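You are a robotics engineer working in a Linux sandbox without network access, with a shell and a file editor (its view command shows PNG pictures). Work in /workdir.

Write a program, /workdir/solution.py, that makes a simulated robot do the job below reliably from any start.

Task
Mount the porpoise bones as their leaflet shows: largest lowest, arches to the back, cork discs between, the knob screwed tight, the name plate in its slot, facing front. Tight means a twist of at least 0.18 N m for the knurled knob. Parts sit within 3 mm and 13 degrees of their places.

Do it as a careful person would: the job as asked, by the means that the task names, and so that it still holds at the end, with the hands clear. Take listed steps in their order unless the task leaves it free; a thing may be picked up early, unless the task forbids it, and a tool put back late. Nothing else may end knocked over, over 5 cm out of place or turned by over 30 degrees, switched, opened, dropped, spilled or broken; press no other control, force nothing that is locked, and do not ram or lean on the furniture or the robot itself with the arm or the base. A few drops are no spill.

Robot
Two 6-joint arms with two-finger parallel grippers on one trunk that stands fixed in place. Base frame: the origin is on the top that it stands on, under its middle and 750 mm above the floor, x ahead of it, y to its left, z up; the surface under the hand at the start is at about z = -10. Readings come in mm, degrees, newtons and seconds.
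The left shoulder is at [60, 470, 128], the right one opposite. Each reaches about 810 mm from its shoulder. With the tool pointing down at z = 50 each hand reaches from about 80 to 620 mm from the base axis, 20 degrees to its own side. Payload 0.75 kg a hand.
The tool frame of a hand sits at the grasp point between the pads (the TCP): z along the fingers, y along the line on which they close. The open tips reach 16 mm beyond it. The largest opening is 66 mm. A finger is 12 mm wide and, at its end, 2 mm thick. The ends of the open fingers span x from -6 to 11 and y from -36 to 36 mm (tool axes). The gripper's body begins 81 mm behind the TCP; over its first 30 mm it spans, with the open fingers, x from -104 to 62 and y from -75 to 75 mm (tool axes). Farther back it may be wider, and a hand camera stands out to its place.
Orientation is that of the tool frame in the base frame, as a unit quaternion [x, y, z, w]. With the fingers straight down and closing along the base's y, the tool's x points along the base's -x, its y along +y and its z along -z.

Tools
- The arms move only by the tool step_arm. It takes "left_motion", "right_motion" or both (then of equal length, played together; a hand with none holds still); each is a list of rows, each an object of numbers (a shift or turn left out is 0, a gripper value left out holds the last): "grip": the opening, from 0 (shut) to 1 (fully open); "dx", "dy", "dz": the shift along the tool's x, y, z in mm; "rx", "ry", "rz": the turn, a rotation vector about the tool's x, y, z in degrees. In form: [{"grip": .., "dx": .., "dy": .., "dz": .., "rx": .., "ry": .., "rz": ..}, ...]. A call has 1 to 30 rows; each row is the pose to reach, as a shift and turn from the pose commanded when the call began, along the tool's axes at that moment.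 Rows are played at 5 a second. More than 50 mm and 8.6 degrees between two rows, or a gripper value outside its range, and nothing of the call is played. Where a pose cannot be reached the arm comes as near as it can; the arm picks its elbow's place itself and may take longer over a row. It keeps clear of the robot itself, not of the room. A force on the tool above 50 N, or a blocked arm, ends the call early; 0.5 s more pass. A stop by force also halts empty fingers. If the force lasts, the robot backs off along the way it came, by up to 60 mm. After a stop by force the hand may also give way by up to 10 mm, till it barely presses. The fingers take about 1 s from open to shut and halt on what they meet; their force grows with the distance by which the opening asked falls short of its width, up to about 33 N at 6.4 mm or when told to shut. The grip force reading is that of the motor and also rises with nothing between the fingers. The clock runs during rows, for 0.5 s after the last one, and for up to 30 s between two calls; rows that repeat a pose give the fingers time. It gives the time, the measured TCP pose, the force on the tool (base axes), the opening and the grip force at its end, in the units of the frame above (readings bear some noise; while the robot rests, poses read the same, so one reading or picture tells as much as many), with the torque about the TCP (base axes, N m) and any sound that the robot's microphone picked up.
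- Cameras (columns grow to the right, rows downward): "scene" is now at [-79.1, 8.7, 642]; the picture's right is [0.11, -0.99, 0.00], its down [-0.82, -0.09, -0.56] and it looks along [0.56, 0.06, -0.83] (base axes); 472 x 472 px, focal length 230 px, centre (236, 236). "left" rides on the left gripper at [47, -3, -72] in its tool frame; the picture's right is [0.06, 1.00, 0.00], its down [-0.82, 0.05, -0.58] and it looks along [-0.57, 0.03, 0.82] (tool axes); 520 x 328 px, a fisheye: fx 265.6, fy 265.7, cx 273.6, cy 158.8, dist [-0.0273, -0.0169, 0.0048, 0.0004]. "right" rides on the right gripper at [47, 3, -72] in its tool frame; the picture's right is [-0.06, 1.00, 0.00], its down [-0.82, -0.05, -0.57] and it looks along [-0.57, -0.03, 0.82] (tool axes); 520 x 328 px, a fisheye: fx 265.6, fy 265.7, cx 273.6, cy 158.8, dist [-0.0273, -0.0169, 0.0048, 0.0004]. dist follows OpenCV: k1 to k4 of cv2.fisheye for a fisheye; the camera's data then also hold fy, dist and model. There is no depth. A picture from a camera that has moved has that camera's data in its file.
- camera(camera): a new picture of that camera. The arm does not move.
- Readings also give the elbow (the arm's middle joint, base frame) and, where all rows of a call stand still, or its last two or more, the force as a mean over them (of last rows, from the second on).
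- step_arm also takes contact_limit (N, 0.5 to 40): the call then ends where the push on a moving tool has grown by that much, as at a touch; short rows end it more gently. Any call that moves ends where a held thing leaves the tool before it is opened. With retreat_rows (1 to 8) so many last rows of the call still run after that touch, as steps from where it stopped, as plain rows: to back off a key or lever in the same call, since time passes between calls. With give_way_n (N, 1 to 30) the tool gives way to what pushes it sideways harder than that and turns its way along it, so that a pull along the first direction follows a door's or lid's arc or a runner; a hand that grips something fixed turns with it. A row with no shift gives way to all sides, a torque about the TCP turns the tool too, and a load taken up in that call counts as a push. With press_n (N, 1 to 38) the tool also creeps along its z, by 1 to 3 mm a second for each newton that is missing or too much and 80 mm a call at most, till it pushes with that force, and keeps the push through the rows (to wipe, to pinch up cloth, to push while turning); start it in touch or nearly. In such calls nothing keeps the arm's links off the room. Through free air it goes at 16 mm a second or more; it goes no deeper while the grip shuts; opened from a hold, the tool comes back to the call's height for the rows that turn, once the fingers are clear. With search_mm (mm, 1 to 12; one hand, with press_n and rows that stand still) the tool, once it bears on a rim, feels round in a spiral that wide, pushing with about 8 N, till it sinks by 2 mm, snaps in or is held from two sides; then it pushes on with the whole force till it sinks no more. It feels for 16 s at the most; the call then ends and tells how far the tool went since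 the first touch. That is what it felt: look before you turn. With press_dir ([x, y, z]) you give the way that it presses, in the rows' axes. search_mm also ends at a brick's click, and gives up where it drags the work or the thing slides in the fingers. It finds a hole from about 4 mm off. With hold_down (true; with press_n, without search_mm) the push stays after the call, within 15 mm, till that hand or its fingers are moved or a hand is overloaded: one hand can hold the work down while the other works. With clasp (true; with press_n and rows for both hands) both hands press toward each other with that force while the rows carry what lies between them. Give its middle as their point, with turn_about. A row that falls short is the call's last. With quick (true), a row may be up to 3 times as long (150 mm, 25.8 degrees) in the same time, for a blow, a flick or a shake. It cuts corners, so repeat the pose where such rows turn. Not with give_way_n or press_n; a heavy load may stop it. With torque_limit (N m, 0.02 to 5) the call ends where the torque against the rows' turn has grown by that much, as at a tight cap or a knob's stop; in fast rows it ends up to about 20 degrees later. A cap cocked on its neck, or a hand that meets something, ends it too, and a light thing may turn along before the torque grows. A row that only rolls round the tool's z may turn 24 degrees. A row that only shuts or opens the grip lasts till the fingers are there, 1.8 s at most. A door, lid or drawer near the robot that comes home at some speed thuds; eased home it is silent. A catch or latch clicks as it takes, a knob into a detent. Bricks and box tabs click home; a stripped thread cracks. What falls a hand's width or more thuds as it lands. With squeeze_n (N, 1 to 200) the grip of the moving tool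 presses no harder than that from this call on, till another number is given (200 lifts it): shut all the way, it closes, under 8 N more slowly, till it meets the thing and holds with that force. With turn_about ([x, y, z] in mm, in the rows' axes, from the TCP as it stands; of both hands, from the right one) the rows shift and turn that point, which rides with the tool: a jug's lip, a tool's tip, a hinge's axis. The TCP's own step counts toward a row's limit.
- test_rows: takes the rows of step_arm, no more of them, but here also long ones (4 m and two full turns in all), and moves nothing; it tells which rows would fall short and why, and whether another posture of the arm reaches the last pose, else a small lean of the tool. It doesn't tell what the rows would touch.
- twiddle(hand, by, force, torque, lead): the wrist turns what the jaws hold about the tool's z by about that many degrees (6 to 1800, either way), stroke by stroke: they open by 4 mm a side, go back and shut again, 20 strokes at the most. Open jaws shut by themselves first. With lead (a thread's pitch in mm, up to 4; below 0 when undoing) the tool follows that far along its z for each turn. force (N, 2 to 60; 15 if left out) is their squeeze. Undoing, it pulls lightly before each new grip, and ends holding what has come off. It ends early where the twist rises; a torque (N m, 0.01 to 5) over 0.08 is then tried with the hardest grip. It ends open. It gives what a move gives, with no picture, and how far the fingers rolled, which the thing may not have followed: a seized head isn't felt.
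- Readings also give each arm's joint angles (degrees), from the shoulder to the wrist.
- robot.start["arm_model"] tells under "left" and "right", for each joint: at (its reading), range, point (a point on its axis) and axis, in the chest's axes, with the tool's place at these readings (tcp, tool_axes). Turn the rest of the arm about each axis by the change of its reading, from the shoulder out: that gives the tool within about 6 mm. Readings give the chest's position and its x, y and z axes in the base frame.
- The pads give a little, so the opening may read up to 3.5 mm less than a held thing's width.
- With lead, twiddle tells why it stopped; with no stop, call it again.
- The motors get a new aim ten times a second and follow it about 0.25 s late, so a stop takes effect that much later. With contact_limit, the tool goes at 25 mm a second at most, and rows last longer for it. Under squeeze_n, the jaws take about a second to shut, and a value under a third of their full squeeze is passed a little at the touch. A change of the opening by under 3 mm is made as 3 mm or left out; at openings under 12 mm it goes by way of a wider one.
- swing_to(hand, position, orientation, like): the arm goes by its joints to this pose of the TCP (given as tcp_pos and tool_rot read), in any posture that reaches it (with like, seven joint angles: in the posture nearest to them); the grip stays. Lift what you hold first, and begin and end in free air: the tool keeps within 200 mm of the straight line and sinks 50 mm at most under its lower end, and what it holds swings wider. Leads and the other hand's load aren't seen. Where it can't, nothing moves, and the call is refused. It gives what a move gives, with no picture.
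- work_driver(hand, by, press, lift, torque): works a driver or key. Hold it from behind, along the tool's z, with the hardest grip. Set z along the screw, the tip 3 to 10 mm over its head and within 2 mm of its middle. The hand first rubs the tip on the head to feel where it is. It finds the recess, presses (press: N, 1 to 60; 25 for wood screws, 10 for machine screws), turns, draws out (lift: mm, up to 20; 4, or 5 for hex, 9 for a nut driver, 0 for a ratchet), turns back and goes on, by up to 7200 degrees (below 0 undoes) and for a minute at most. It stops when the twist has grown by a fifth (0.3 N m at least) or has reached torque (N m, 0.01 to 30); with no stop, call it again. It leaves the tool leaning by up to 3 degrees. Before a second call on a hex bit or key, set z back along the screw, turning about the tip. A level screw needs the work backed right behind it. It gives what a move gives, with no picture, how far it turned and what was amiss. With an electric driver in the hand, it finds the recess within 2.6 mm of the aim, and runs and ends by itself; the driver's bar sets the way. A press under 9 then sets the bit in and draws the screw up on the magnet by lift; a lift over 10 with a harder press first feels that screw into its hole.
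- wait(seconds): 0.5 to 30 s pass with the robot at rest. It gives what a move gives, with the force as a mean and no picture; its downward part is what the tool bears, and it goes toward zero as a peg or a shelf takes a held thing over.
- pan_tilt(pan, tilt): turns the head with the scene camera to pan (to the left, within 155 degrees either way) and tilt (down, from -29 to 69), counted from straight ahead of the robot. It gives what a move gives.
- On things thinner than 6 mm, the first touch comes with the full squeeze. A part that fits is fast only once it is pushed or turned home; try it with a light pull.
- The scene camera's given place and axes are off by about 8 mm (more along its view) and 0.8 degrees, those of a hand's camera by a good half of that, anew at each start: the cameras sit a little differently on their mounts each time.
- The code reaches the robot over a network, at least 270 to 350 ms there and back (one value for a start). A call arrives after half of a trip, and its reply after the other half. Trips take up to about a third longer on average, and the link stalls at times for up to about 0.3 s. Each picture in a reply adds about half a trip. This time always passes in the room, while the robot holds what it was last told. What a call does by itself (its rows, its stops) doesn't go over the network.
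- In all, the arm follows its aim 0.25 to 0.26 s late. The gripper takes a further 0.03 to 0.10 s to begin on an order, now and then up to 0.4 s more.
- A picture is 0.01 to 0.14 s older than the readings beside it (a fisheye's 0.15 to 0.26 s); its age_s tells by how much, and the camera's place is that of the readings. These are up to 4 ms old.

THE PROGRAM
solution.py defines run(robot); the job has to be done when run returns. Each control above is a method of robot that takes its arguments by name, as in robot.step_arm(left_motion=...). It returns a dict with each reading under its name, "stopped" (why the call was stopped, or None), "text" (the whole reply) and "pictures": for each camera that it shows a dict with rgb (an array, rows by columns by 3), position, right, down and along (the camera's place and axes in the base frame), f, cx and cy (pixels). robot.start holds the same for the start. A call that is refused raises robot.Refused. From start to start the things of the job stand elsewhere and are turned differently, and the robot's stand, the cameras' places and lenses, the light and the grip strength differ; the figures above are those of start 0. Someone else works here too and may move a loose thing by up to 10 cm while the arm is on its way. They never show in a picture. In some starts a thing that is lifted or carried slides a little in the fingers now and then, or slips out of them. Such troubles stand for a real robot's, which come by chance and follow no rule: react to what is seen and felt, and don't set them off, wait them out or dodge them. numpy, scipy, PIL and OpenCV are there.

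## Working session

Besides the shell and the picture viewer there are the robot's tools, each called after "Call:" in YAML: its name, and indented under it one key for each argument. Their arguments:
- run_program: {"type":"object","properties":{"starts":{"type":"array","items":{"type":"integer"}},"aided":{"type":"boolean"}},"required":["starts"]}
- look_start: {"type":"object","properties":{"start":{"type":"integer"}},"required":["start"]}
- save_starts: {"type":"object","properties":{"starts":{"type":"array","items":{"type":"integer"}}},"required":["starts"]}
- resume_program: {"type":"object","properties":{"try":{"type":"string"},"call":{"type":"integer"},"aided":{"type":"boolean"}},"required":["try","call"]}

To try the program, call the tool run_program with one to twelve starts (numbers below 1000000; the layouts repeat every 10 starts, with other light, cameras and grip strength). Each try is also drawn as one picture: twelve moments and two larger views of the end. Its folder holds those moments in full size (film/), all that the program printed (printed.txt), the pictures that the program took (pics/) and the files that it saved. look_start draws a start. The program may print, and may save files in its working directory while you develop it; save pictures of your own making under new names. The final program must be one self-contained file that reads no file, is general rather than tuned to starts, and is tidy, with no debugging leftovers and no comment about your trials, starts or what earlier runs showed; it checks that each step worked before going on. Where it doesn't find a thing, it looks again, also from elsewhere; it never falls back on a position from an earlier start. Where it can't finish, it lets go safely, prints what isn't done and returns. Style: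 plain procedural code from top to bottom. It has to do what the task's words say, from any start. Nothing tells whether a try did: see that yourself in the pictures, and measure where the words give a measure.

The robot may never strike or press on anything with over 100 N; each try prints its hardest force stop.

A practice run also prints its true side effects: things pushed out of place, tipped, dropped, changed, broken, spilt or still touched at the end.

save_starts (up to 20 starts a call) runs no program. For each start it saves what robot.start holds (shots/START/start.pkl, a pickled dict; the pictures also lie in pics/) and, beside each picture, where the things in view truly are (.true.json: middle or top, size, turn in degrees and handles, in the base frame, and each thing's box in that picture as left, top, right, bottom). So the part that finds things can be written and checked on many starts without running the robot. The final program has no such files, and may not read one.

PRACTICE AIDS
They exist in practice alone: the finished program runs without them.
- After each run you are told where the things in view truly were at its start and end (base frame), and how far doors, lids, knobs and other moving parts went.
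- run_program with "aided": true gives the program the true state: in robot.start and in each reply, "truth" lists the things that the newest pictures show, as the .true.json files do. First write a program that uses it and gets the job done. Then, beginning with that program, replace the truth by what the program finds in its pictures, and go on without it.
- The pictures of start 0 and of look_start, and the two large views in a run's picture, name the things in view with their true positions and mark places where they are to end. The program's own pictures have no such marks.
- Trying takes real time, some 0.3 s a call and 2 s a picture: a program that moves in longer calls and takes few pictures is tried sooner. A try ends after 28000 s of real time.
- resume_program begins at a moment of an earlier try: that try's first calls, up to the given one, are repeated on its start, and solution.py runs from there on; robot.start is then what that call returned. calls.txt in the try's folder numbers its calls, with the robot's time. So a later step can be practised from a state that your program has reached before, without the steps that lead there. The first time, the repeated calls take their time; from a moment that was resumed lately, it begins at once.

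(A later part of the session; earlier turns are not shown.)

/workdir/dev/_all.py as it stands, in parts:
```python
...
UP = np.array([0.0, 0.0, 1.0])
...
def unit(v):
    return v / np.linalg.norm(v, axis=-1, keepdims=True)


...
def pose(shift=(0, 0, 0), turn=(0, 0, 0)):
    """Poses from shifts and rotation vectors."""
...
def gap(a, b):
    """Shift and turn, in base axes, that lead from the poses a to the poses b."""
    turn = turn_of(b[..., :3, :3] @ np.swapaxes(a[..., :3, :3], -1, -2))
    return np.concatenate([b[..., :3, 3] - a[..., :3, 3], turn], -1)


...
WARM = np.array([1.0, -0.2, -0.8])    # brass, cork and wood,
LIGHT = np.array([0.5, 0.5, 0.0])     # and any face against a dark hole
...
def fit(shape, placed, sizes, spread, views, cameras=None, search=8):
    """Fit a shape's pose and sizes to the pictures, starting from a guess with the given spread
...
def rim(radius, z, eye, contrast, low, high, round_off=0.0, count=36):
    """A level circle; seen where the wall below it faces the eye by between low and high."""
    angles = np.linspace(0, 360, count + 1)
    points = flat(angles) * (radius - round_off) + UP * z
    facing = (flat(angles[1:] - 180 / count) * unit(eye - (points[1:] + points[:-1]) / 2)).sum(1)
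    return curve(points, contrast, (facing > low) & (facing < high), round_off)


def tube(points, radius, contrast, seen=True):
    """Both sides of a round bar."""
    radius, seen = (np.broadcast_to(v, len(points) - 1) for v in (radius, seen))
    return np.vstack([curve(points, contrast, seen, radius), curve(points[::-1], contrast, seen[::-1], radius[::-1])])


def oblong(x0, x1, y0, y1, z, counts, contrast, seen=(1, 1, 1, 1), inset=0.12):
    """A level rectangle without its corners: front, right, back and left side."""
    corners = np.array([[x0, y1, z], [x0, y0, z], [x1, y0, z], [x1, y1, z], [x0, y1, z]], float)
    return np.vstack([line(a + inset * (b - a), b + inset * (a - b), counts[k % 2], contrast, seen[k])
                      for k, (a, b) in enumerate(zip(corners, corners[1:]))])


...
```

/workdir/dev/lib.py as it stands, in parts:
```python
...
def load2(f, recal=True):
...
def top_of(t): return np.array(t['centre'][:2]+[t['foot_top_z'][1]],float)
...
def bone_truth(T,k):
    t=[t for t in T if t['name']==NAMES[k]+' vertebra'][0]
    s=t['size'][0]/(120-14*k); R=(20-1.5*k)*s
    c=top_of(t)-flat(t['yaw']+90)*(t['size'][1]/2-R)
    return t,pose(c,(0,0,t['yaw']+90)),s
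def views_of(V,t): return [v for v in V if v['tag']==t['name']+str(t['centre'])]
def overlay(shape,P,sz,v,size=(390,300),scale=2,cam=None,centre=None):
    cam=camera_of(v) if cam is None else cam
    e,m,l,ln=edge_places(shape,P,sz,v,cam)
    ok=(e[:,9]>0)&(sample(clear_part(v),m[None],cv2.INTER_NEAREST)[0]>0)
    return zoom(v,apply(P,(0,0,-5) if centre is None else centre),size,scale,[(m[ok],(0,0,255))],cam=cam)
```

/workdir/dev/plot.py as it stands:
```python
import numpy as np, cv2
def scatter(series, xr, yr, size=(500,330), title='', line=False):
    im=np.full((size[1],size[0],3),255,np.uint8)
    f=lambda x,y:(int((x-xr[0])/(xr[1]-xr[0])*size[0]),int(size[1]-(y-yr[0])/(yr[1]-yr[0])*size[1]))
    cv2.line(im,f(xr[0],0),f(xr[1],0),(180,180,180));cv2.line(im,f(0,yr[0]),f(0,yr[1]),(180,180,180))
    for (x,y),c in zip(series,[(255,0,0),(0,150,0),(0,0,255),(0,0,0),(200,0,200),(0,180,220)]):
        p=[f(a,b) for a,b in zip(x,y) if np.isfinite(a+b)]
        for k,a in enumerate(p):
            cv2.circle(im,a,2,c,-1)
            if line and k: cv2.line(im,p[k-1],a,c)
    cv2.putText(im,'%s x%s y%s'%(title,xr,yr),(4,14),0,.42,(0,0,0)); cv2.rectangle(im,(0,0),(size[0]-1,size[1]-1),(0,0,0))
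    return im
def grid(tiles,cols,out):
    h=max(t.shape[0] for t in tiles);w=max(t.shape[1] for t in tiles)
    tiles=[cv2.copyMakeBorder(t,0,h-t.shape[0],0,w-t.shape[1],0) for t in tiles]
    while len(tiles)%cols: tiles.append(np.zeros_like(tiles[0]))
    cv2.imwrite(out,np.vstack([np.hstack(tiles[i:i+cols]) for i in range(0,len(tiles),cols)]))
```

```bash
cd /workdir && cat > dev/t6.py <<'E'
from lib import *
out=[]
for st in (10,18,3):
  V,T=load2('runs/011_start%d/log.pkl'%st); s=bone_truth(T,0)[2]; n=0
  for t in T:
    W=views_of(V,t)
    if not W: continue
    P=pose(top_of(t),(0,0,t['yaw']+90))
    if 'disc' in t['name']: shape,sz,sp=disc_edges,s*np.array([12.1,5,5.9]),[.5,.5,.5]
    elif 'knob' in t['name']: shape,sz,sp=knob_edges,s*np.array([12,20,14,8]),[.5,.1,1,1]
    elif 'plate' in t['name']: shape,sz,sp=plate_edges,s*np.array([66,4,27,19]),[1,.5,0,0]
    else: continue
    yaw=3 if 'plate' in t['name'] else 0
    P1,s1,sh=fit(shape,P,sz,[4,4,3,1,1,yaw],W,search=12)
    P2,s2,sh=fit(shape,P1,s1,[1,1,1,2,2,yaw]+sp,W,search=3)
    print(st,t['name'],len(W),round(s,3),gap(P,P2),s2/s,round(sh,2))
    if 'disc' in t['name']:
        n+=1
        if n>1: continue
    out+=[overlay(shape,P2,s2,v,size=(390,200)) for v in (W[0],W[1],W[-2],W[-1])]
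tiles(out,4,'v/m1.png')
E
python dev/t6.py
```

```text
10 cork disc 4 1.0 [-2.44  2.17  1.41  0.47 -1.18  0.  ] [12.11  4.77  5.86] 0.78
10 cork disc 4 1.0 [-2.19  1.79  1.39 -0.02 -0.86 -0.  ] [12.11  4.76  5.87] 0.8
10 cork disc 4 1.0 [-2.67  0.04  0.44  0.03 -0.72 -0.  ] [12.2   4.7   5.91] 0.78
10 cork disc 4 1.0 [-2.04  0.7  -0.05  0.85 -0.56  0.  ] [12.26  4.82  5.86] 0.78
10 cork disc 4 1.0 [-1.84  0.45 -0.03  0.9  -1.06 -0.  ] [12.24  4.8   5.9 ] 0.79
10 name plate 10 1.0 [-2.79  1.58  0.31  0.01 -0.01  0.62] [65.5   4.09 27.   19.  ] 0.73
10 knurled knob 9 1.0 [-1.08  0.1  -0.26  0.88 -1.61  0.  ] [12.13 19.99 13.68  7.52] 0.96
18 cork disc 4 1.108 [-0.92  2.63  2.78 -0.31 -0.8  -0.  ] [12.19  4.83  5.92] 0.87
18 cork disc 4 1.108 [-0.64  2.    2.65 -0.67 -0.48 -0.  ] [12.23  4.81  5.88] 0.84
18 cork disc 4 1.108 [ 0.39  0.73  2.23  0.16 -1.07 -0.  ] [12.19  4.74  5.86] 0.86
18 cork disc 4 1.108 [ 0.83  1.22  2.1   0.01 -1.43  0.  ] [12.23  4.77  5.83] 0.85
18 cork disc 4 1.108 [ 1.54  0.38  2.43  0.42 -1.45  0.  ] [12.18  4.82  5.85] 0.86
18 name plate 10 1.108 [-2.12  1.99  2.41 -0.05  0.55  0.12] [65.67  3.9  27.   19.  ] 0.86
18 knurled knob 9 1.108 [ 1.81  1.2   0.39  1.16 -1.46  0.  ] [12.16 20.   13.59  7.51] 0.91
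3 cork disc 4 0.967 [ 3.38 -1.74 -1.67 -0.68 -0.46 -0.  ] [12.01  4.7   5.98] 0.86
3 cork disc 4 0.967 [ 2.78 -1.35 -1.73  0.09 -0.46  0.  ] [12.1   4.66  5.92] 0.81
3 cork disc 4 0.967 [ 1.61 -3.5  -1.43  0.43 -0.41 -0.  ] [12.14  4.53  5.96] 0.87
3 cork disc 4 0.967 [ 1.04 -3.06 -0.83  0.58 -0.51 -0.  ] [12.12  4.59  5.95] 0.86
3 cork disc 4 0.967 [ 0.88 -2.87 -0.73  0.61 -1.3   0.  ] [12.05  4.6   5.95] 0.86
3 name plate 10 0.967 [ 3.76 -2.39 -1.85  0.32 -0.14 -0.3 ] [65.24  4.11 27.   19.  ] 0.85
3 knurled knob 9 0.967 [ 0.34 -3.27 -2.11  0.56 -1.26  0.  ] [12.12 20.   13.77  8.  ] 0.94
```

View /workdir/v/m1.png

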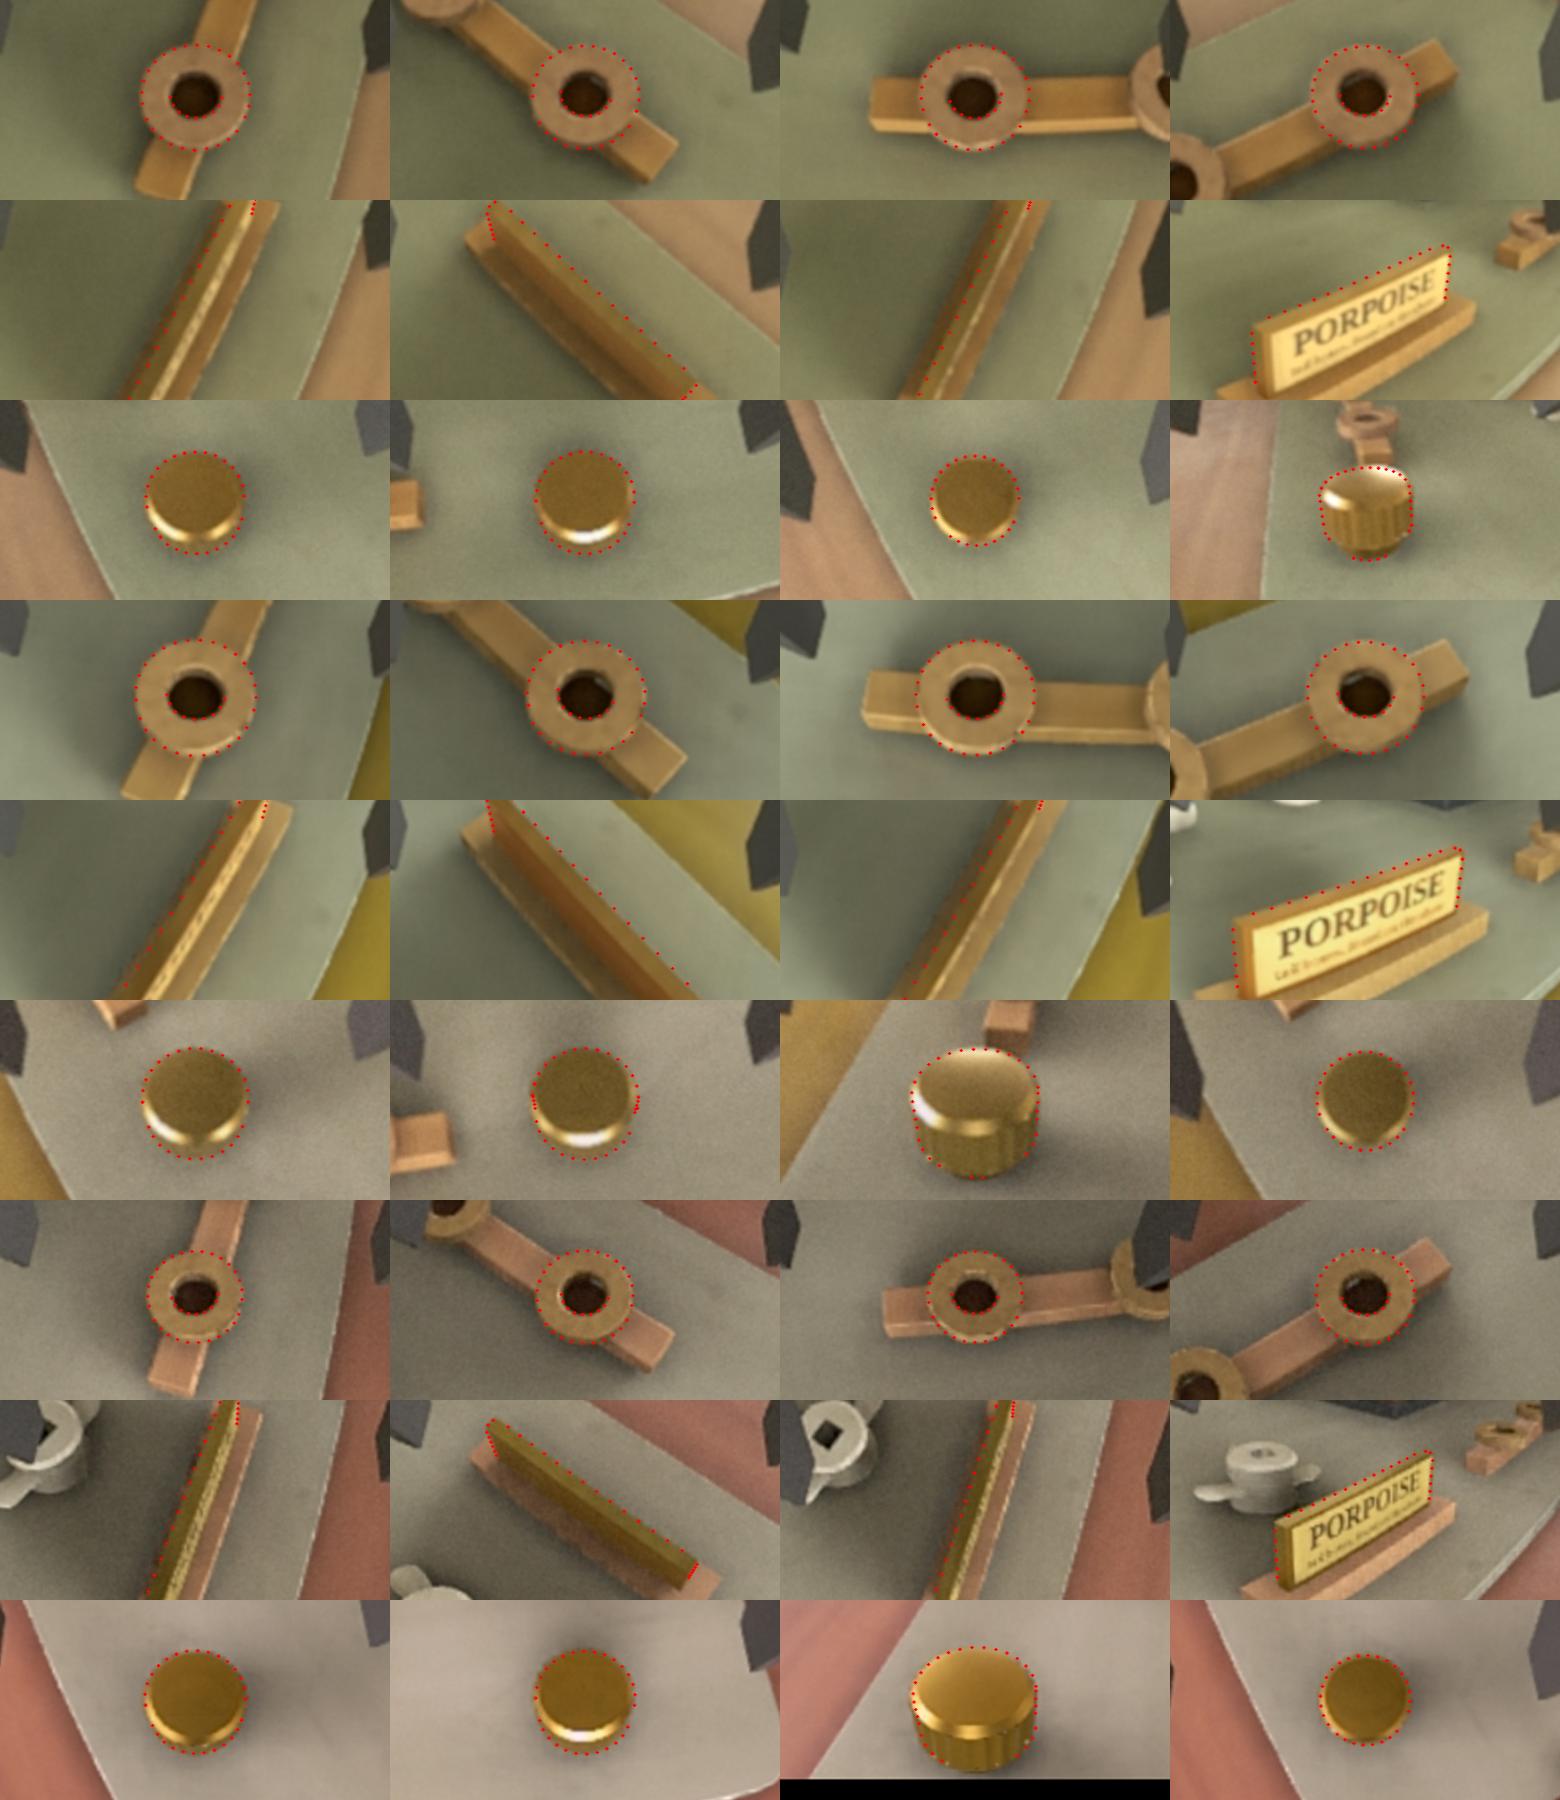

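```bash
cd /workdir && cat > dev/t7.py <<'E'
from lib import *
out=[];R=[]
for st in (10,18,3):
  V,T=load2('runs/011_start%d/log.pkl'%st); s=bone_truth(T,0)[2]; n=0
  t=[t for t in T if 'stand' in t['name']][0]
  P=pose(t['centre'][:2]+[t['foot_top_z'][0]+24*s],(0,0,t['yaw']+90))@pose((2.5,0,0))
  W=[v for v in V if v['tag'] in('tip','base')]
  # top, side, stud, front, back, half, block, near, far, wide, rise, slot_x, slot_w, slot_l, collar
  sz=s*np.array([175,7.5,2,-60,55,60,15,-47.5,-32.5,40,7,-40,2.3,34,17.5])
  P1,s1,sh=fit(stand_edges,P,sz,[4,4,3,.1,.1,1],W,search=12)
  for _ in range(2): P1,s1,sh=fit(stand_edges,P1,s1,[.5,.5,1,.3,.3,.5]+[2,.5,.3,2,2,2,1,2,2,2,1,2,.5,2,1],W,search=6)
  print(st,len(W),round(s,3),gap(P,P1),s1/s,round(sh,2))
  B=[v for v in W if v['tag']=='base']; Tp=[v for v in W if v['tag']=='tip']
  out+=[overlay(stand_edges,P1,s1,v,size=(520,330),scale=1.8,centre=(-25,0,5)) for v in (B[0],B[2],B[-1])]
  if st!=3: out+=[overlay(stand_edges,P1,s1,v,size=(520,330),scale=3,centre=(0,0,s1[0]-15)) for v in (Tp[0],Tp[4],Tp[-2])]
  pickle.dump((P1,s1),open('dev/stand%d.pkl'%st,'wb'))
tiles(out,3,'v/m1.png')
E
python dev/t7.py
```

```text
10 28 1.0 [ 0.02  2.3   0.73 -0.01  0.18  0.7 ] [173.54   7.65   2.25 -61.98  50.21  59.78  14.72 -45.27 -31.05  40.28   5.44 -40.27   2.07  36.2   17.55] 0.68
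18 25 1.108 [ 2.25  3.06  3.72 -0.2  -0.07  0.2 ] [174.43   7.64   2.06 -62.09  50.06  59.98  14.81 -44.93 -32.28  38.52   5.18 -39.86   2.51  36.07  17.57] 0.64
3 27 0.967 [ 4.72 -2.4  -2.63  0.2   0.43 -0.19] [173.32   7.55   2.26 -62.08  50.36  59.8   14.4  -45.07 -28.97  38.45   5.78 -40.8    1.89  37.45  17.46] 0.69
```

View /workdir/v/m1.png

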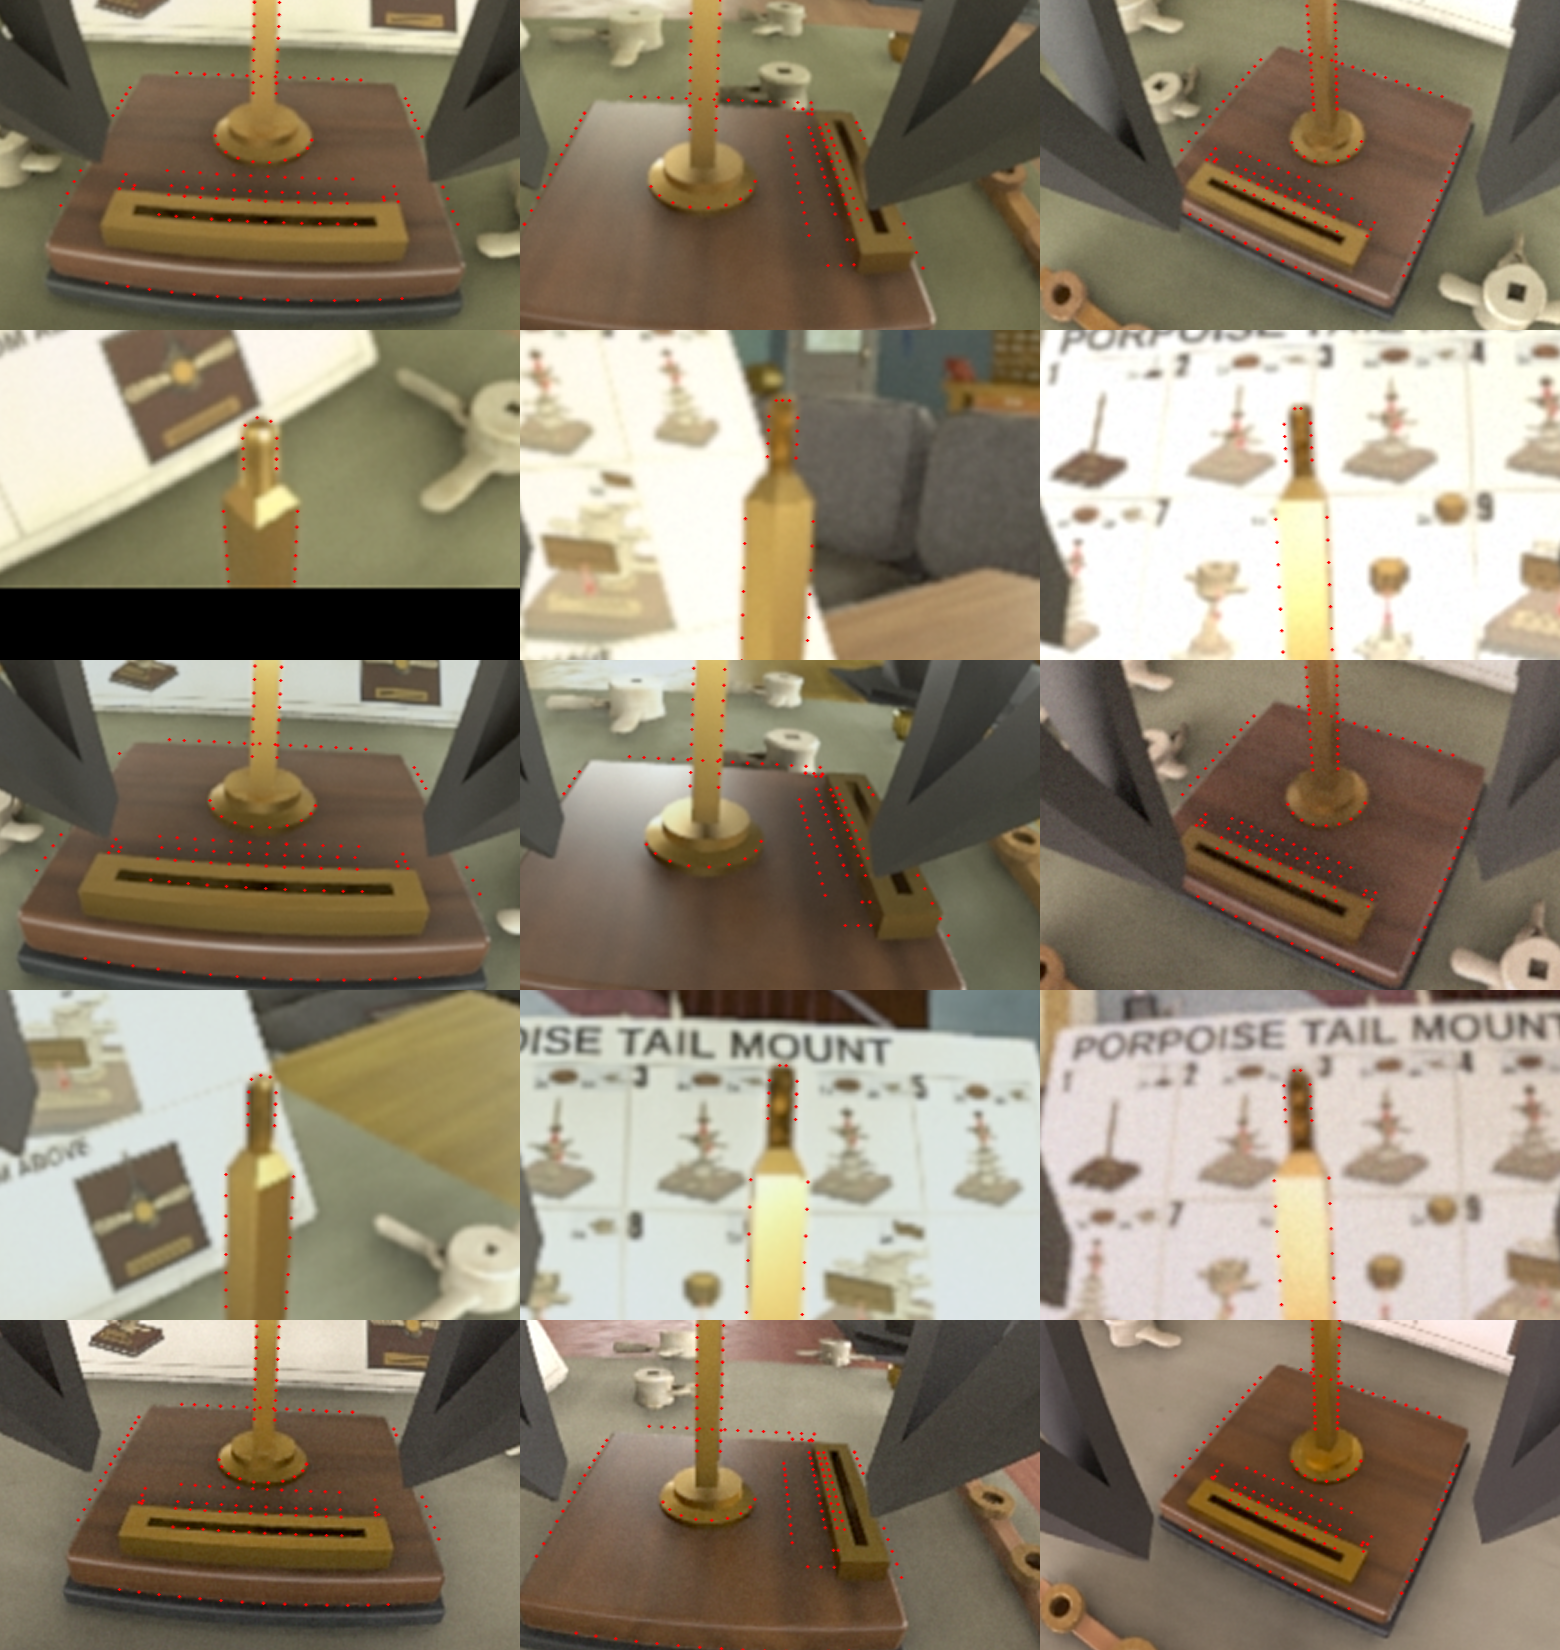

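```bash
cd /workdir && sed -i 's/sz=s\*np.array(\[175,7.5,2,-60,55,60,15,-47.5,-32.5,40,7,-40,2.3,34,17.5\])/sz=s*np.array([177,7.5,2,-62,50,59,13,-58,-42,41,8,-50,2.3,34,17.5])/; s/+24\*s\]/+22*s]/' dev/t7.py && python dev/t7.py
```

```text
10 28 1.0 [ 0.03  2.3   0.46 -0.    0.16  0.66] [175.9    7.66   2.23 -62.    51.56  59.73  12.49 -58.17 -42.42  40.76   7.71 -50.34   2.01  33.26  15.85] 0.8
18 25 1.108 [ 2.29  3.04  3.1  -0.19 -0.09  0.18] [176.97   7.64   2.07 -62.15  51.95  59.9   12.3  -58.15 -42.54  40.75   7.78 -50.43   2.04  33.21  15.9 ] 0.75
3 27 0.967 [ 4.74 -2.48 -2.47  0.18  0.4  -0.25] [175.24   7.54   2.26 -61.99  51.38  59.68  12.74 -58.38 -42.68  40.61   7.62 -50.53   2.06  33.12  16.11] 0.81
```

View /workdir/v/m1.png

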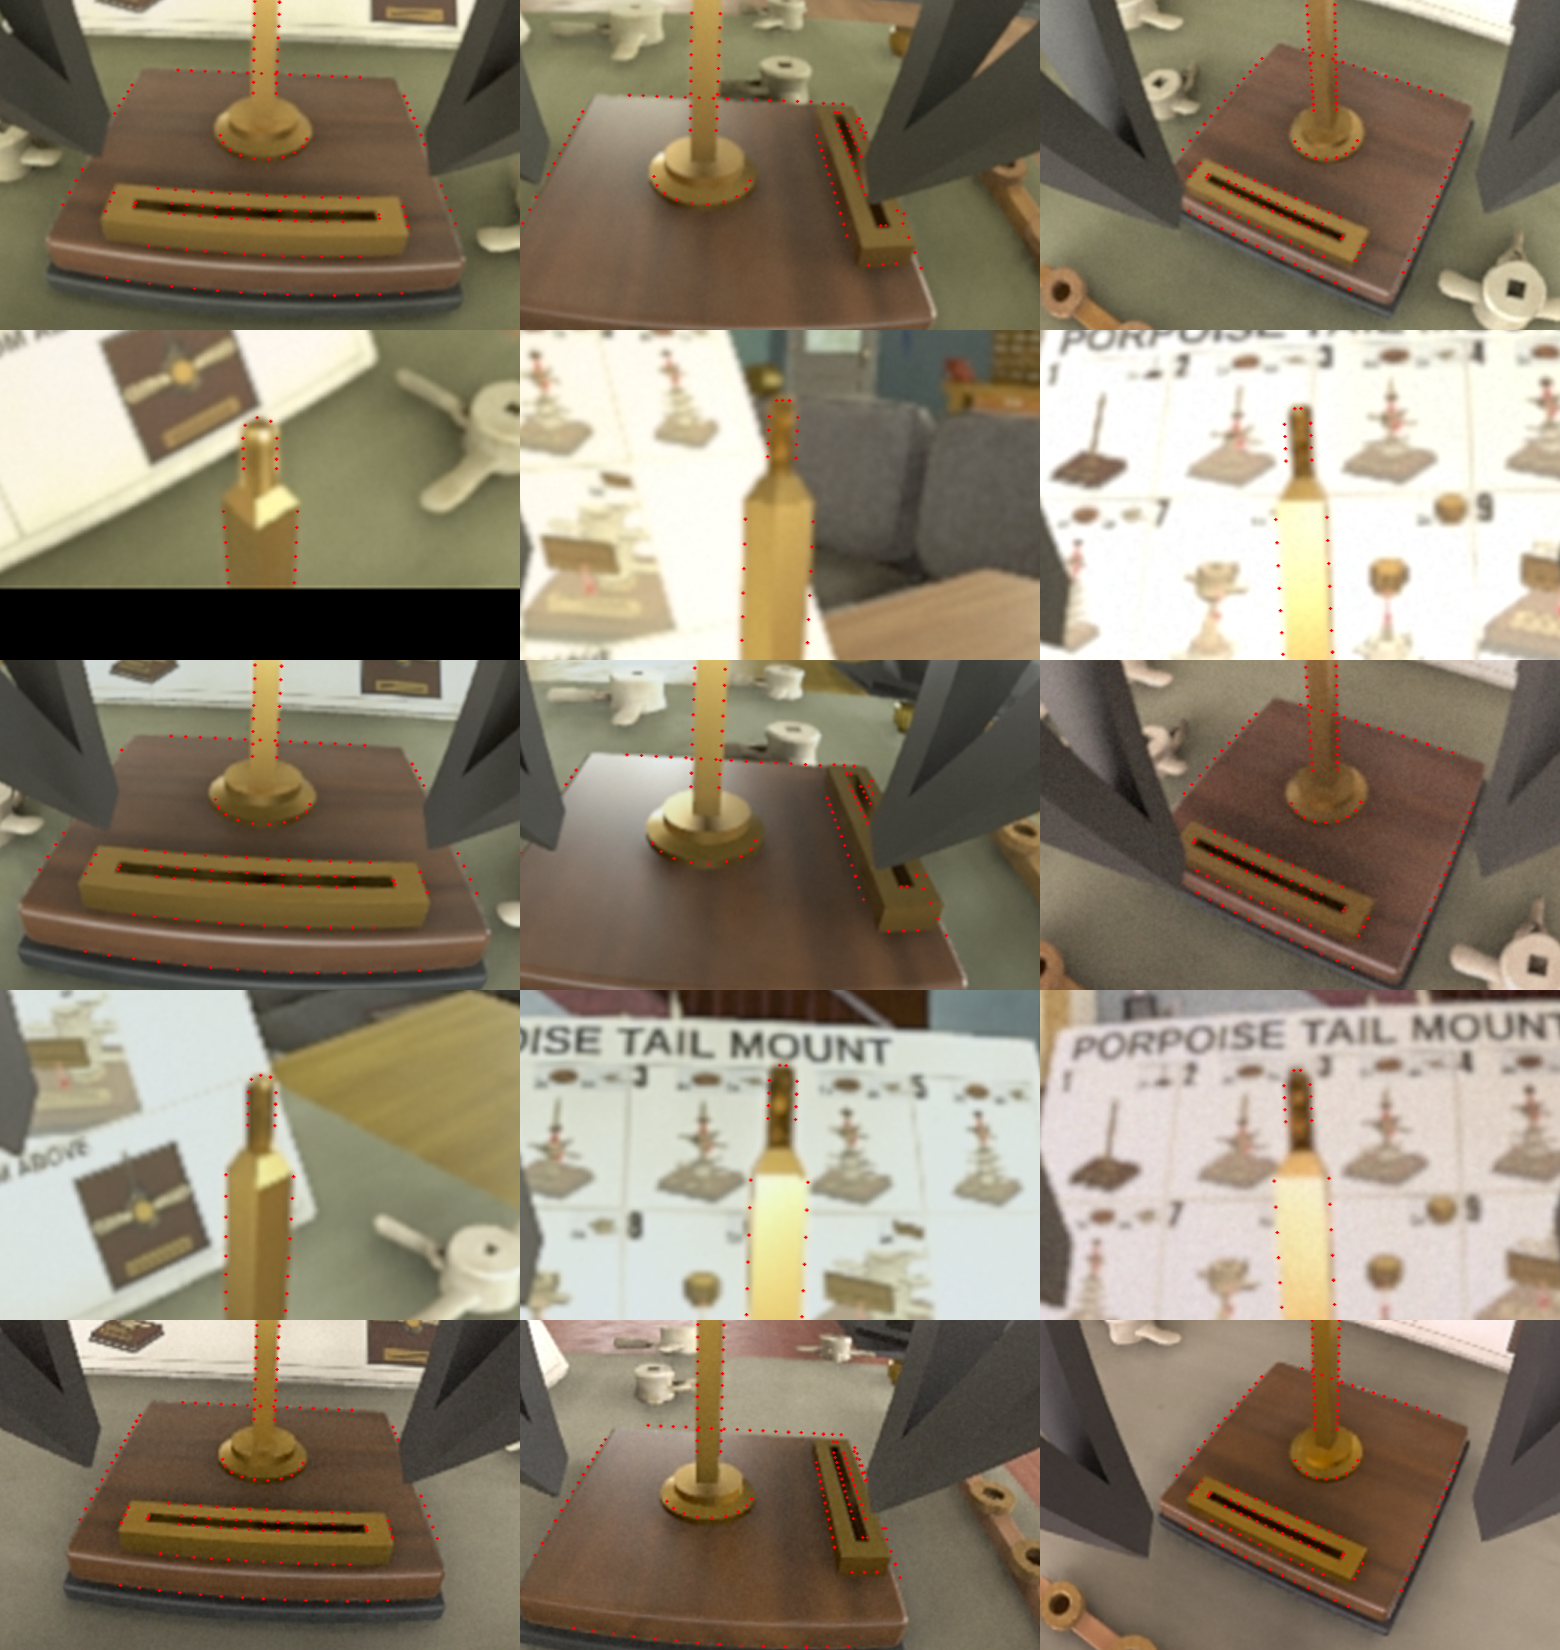

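```bash
cd /workdir && cat > dev/t7.py <<'E'
from lib import *
def stand_free(sizes, eye):
    top, side, stud, front, back, half, f2,b2,h2, block, near, far, wide, rise, slot_x, slot_w, slot_l, collar,cz = sizes
    facing = (eye[0] < front, eye[1] < -half, eye[0] > back, eye[1] > half)
    parts = [oblong(f2, b2, -h2, h2, -0.5, (14, 14), WARM, [not f for f in facing]),
             oblong(front, back, -half, half, -block, (14, 14), WARM, facing)]
    facing = (eye[0] < near, eye[1] < -wide, eye[0] > far, eye[1] > wide)
    parts += [oblong(near, far, -wide, wide, rise, (12, 3), LIGHT, [not f for f in facing]),
              oblong(near, far, -wide, wide, 0, (12, 3), LIGHT, facing),
              oblong(slot_x - slot_w, slot_x + slot_w, -slot_l, slot_l, rise, (12, 2), -LIGHT),
              rim(collar, cz, eye, LIGHT, 0, 1, 0, 20)]
    outline = side / 2 * np.abs(unit(eye[:2])).sum()
    parts += [tube(np.linspace(15, top - 17, 36)[:, None] * UP, outline, WARM),
              tube(np.linspace(top - 10, top - 1.5, 5)[:, None] * UP, stud, WARM),
              rim(stud, top - 1, eye, WARM, -1, -0.2, 1, 6)]
    return np.vstack(parts)
out=[];R=[]
for st in (10,18,3):
  V,T=load2('runs/011_start%d/log.pkl'%st); s={10:1.0,18:1.11,3:.965}[st]
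  t=[t for t in T if 'stand' in t['name']][0]
  P=pose(t['centre'][:2]+[t['foot_top_z'][0]+22*s],(0,0,t['yaw']+90))@pose((2.5,0,0))
  W=[v for v in V if v['tag'] in('tip','base','survey')]
  sz=s*np.array([176.6,7.6,2.2,-62,53,59,-61.5,51.5,57,12.5,-58.2,-42.5,40.7,7.7,-50.4,2.04,33.2,17.5,0])
  P1,s1,sh=fit(stand_free,P,sz,[4,4,3,.1,.1,1],W,search=12)
  for _ in range(2): P1,s1,sh=fit(stand_free,P1,s1,[.5,.5,1,.3,.3,.5]+[2,.5,.3,2,2,2,2,2,2,1,1,1,1,1,1,.5,1,1,1],W,search=5)
  print(st,len(W),round(s,3),gap(P,P1),s1/s,round(sh,2))
  B=[v for v in W if v['tag']=='base']; Tp=[v for v in W if v['tag']=='survey']
  if st!=3: out+=[overlay(stand_free,P1,s1,v,size=(520,330),scale=1.8,centre=(-25,0,5)) for v in (B[0],B[2],B[-1])]
  if st!=3: out+=[overlay(stand_free,P1,s1,v,size=(520,330),scale=3,centre=(0,0,20)) for v in (Tp[4],Tp[8],Tp[-6])]
tiles(out,3,'v/m1.png')
E
python dev/t7.py
```

```text
10 68 1.0 [ 0.08  2.2   0.   -0.02  0.19  0.63] [176.18   7.61   2.24 -62.16  51.64  59.82 -59.34  51.36  58.95  12.03 -57.65 -42.4   40.68   8.12 -50.38   2.07  33.2   17.65   3.31] 0.84
18 65 1.11 [ 2.45  2.97  2.11 -0.19 -0.12  0.2 ] [177.48   7.58   2.08 -62.3   52.63  59.92 -62.03  51.69  59.12  11.36 -55.81 -42.49  40.62   8.58 -50.41   2.06  33.15  17.58   3.75] 0.78
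3 67 0.965 [ 4.75 -2.43 -3.24  0.21  0.43 -0.23] [176.24   7.52   2.3  -62.35  51.33  59.85 -60.39  51.58  58.85  11.65 -57.13 -42.78  40.54   8.53 -50.65   2.11  33.19  17.64   3.48] 0.85
```

View /workdir/v/m1.png

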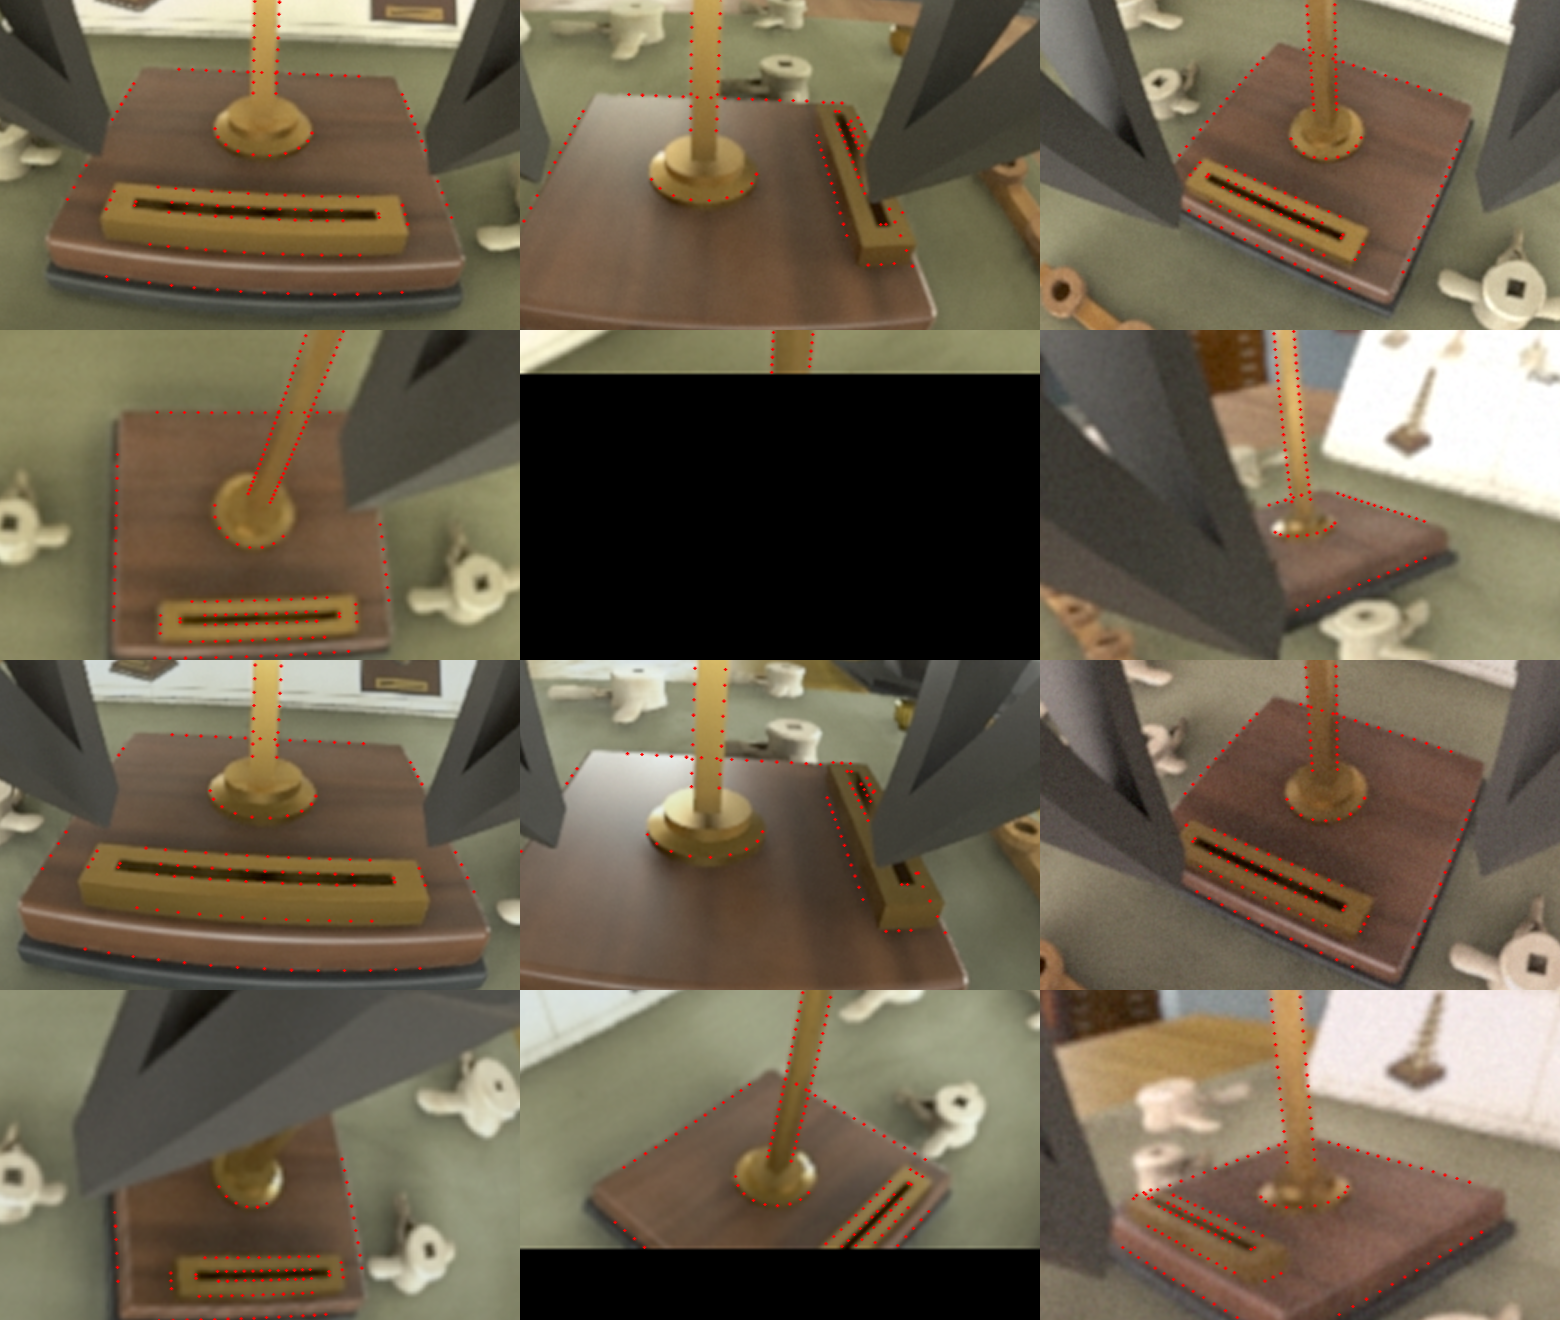

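```bash
cd /workdir && df -h . | tail -1 && du -sh runs && ls runs/011_start3 runs/011_start3/pics | head -30 && head -c 1500 runs/011_start3/calls.txt && cat runs/011_start3/printed.txt | head -30; cat dev/plot.py | head -40
```

```text
/dev/vda        252G  2.3G   79G   3% /
806M	runs
runs/011_start3:
calls.txt
film
film.png
log.pkl
log.pkl.x.npy
pics
printed.txt
solution.py

runs/011_start3/pics:
000_left.json
000_left.png
000_right.json
000_right.png
000_scene.json
000_scene.png
006_scene.json
006_scene.png
008_left.json
008_left.png
011_left.json
011_left.png
013_left.json
013_left.png
016_left.json
016_left.png
018_left.json
018_left.png
021_left.json
1 3.6 s step_arm
2 4.6 s swing_to
3 7.4 s step_arm
4 8.4 s swing_to
5 8.7 s camera
6 11.5 s step_arm
7 11.8 s camera
8 14.1 s step_arm
9 14.4 s camera
10 18.2 s step_arm
11 18.5 s camera
12 21.9 s step_arm
13 22.2 s camera
14 24.6 s step_arm
15 24.8 s camera
16 27.2 s step_arm
17 27.5 s camera
18 31.5 s step_arm
19 31.8 s camera
20 34.5 s step_arm
21 34.8 s camera
22 37.2 s step_arm
23 37.5 s camera
24 40.4 s step_arm
25 40.7 s camera
26 43.8 s step_arm
27 44.1 s camera
28 46.7 s step_arm
29 47.0 s camera
30 51.6 s step_arm
31 51.9 s camera
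32 54.2 s step_arm
33 54.5 s camera
34 57.3 s step_arm
35 57.6 s camera
36 60.6 s step_arm
37 60.9 s camera
38 64.0 s step_arm
39 64.3 s camera
40 67.9 s step_arm
41 68.2 s camera
42 71.8 s step_arm
43 72.0 s camera
44 74.4 s step_arm
45 74.7 s camera
46 77.7 s step_arm
47 80.3 s step_arm
48 80.6 s camera
49 83.0 s step_arm
50 83.3 s camera
51 87.1 s step_arm
52 87.4 s camera
53 90.8 s step_arm
54 91.0 s camera
55 93.4 s step_arm
56 93.7 s camera
57 95.9 s step_arm
58 96.2 s camera
59 100.2 s step_arm
60 100.5 s camera
61 103.2 s step_arm
62 103.5 s camera
63 105.9 s step_arm
64 106.2 s camera
65 109.0 s step_arm
66 109.3 s camera
67 112.4 s step_arm
68 112.7 s camera
69 115.3 s step_arm
70 115.6 s camera
71 120.2 s step_arm
72 120.5 s camera
73 122.8 s step_arm
74 123.1 s camera
75 125.7 s step_arm
76 126.0 s camera
77 129.0 s step_arm
78 129.2 s camera
79 132.4 s step_arm
80 132.7 s camera
81 136.3 s step_arm
82 136.6 s camera
83 140.5 s[ 0.03  0.45 -0.25  1.23 -1.68  1.77  1.99 -2.5   0.45 -0.02  0.3   0.09
  0.81  0.54  0.36 -3.64 -0.86 -0.83 -6.17 -2.17  2.81 -0.13  0.04 -0.02] 0.594973525244239
left cork disc[158.0, 18.0, 10.0] 4
left second largest vertebra[357.0, 141.0, 11.0] 8
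left cork disc[159.0, -29.0, 10.0] 4
left third largest vertebra[243.0, 228.0, 7.0] 10
left smallest vertebra[210.0, 113.0, 9.0] 10
left name plate[152.0, 121.0, 13.0] 10
left tip 8
left base 5
right largest vertebra[363.0, -323.0, 9.0] 9
right cork disc[160.0, -75.0, 10.0] 4
right third smallest vertebra[199.0, -328.0, 6.0] 9
right cork disc[161.0, -122.0, 10.0] 4
right second smallest vertebra[328.0, -204.0, 10.0] 10
right cork disc[162.0, -169.0, 10.0] 4
right knurled knob[155.0, -260.0, 10.0] 9
right tip 8
right base 6
import numpy as np, cv2
def scatter(series, xr, yr, size=(500,330), title='', line=False):
    im=np.full((size[1],size[0],3),255,np.uint8)
    f=lambda x,y:(int((x-xr[0])/(xr[1]-xr[0])*size[0]),int(size[1]-(y-yr[0])/(yr[1]-yr[0])*size[1]))
    cv2.line(im,f(xr[0],0),f(xr[1],0),(180,180,180));cv2.line(im,f(0,yr[0]),f(0,yr[1]),(180,180,180))
    for (x,y),c in zip(series,[(255,0,0),(0,150,0),(0,0,255),(0,0,0),(200,0,200),(0,180,220)]):
        p=[f(a,b) for a,b in zip(x,y) if np.isfinite(a+b)]
        for k,a in enumerate(p):
            cv2.circle(im,a,2,c,-1)
            if line and k: cv2.line(im,p[k-1],a,c)
    cv2.putText(im,'%s x%s y%s'%(title,xr,yr),(4,14),0,.42,(0,0,0)); cv2.rectangle(im,(0,0),(size[0]-1,size[1]-1),(0,0,0))
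    return im
def grid(tiles,cols,out):
    h=max(t.shape[0] for t in tiles);w=max(t.shape[1] for t in tiles)
    tiles=[cv2.copyMakeBorder(t,0,h-t.shape[0],0,w-t.shape[1],0) for t in tiles]
    while len(tiles)%cols: tiles.append(np.zeros_like(tiles[0]))
    cv2.imwrite(out,np.vstack([np.hstack(tiles[i:i+cols]) for i in range(0,len(tiles),cols)]))
```

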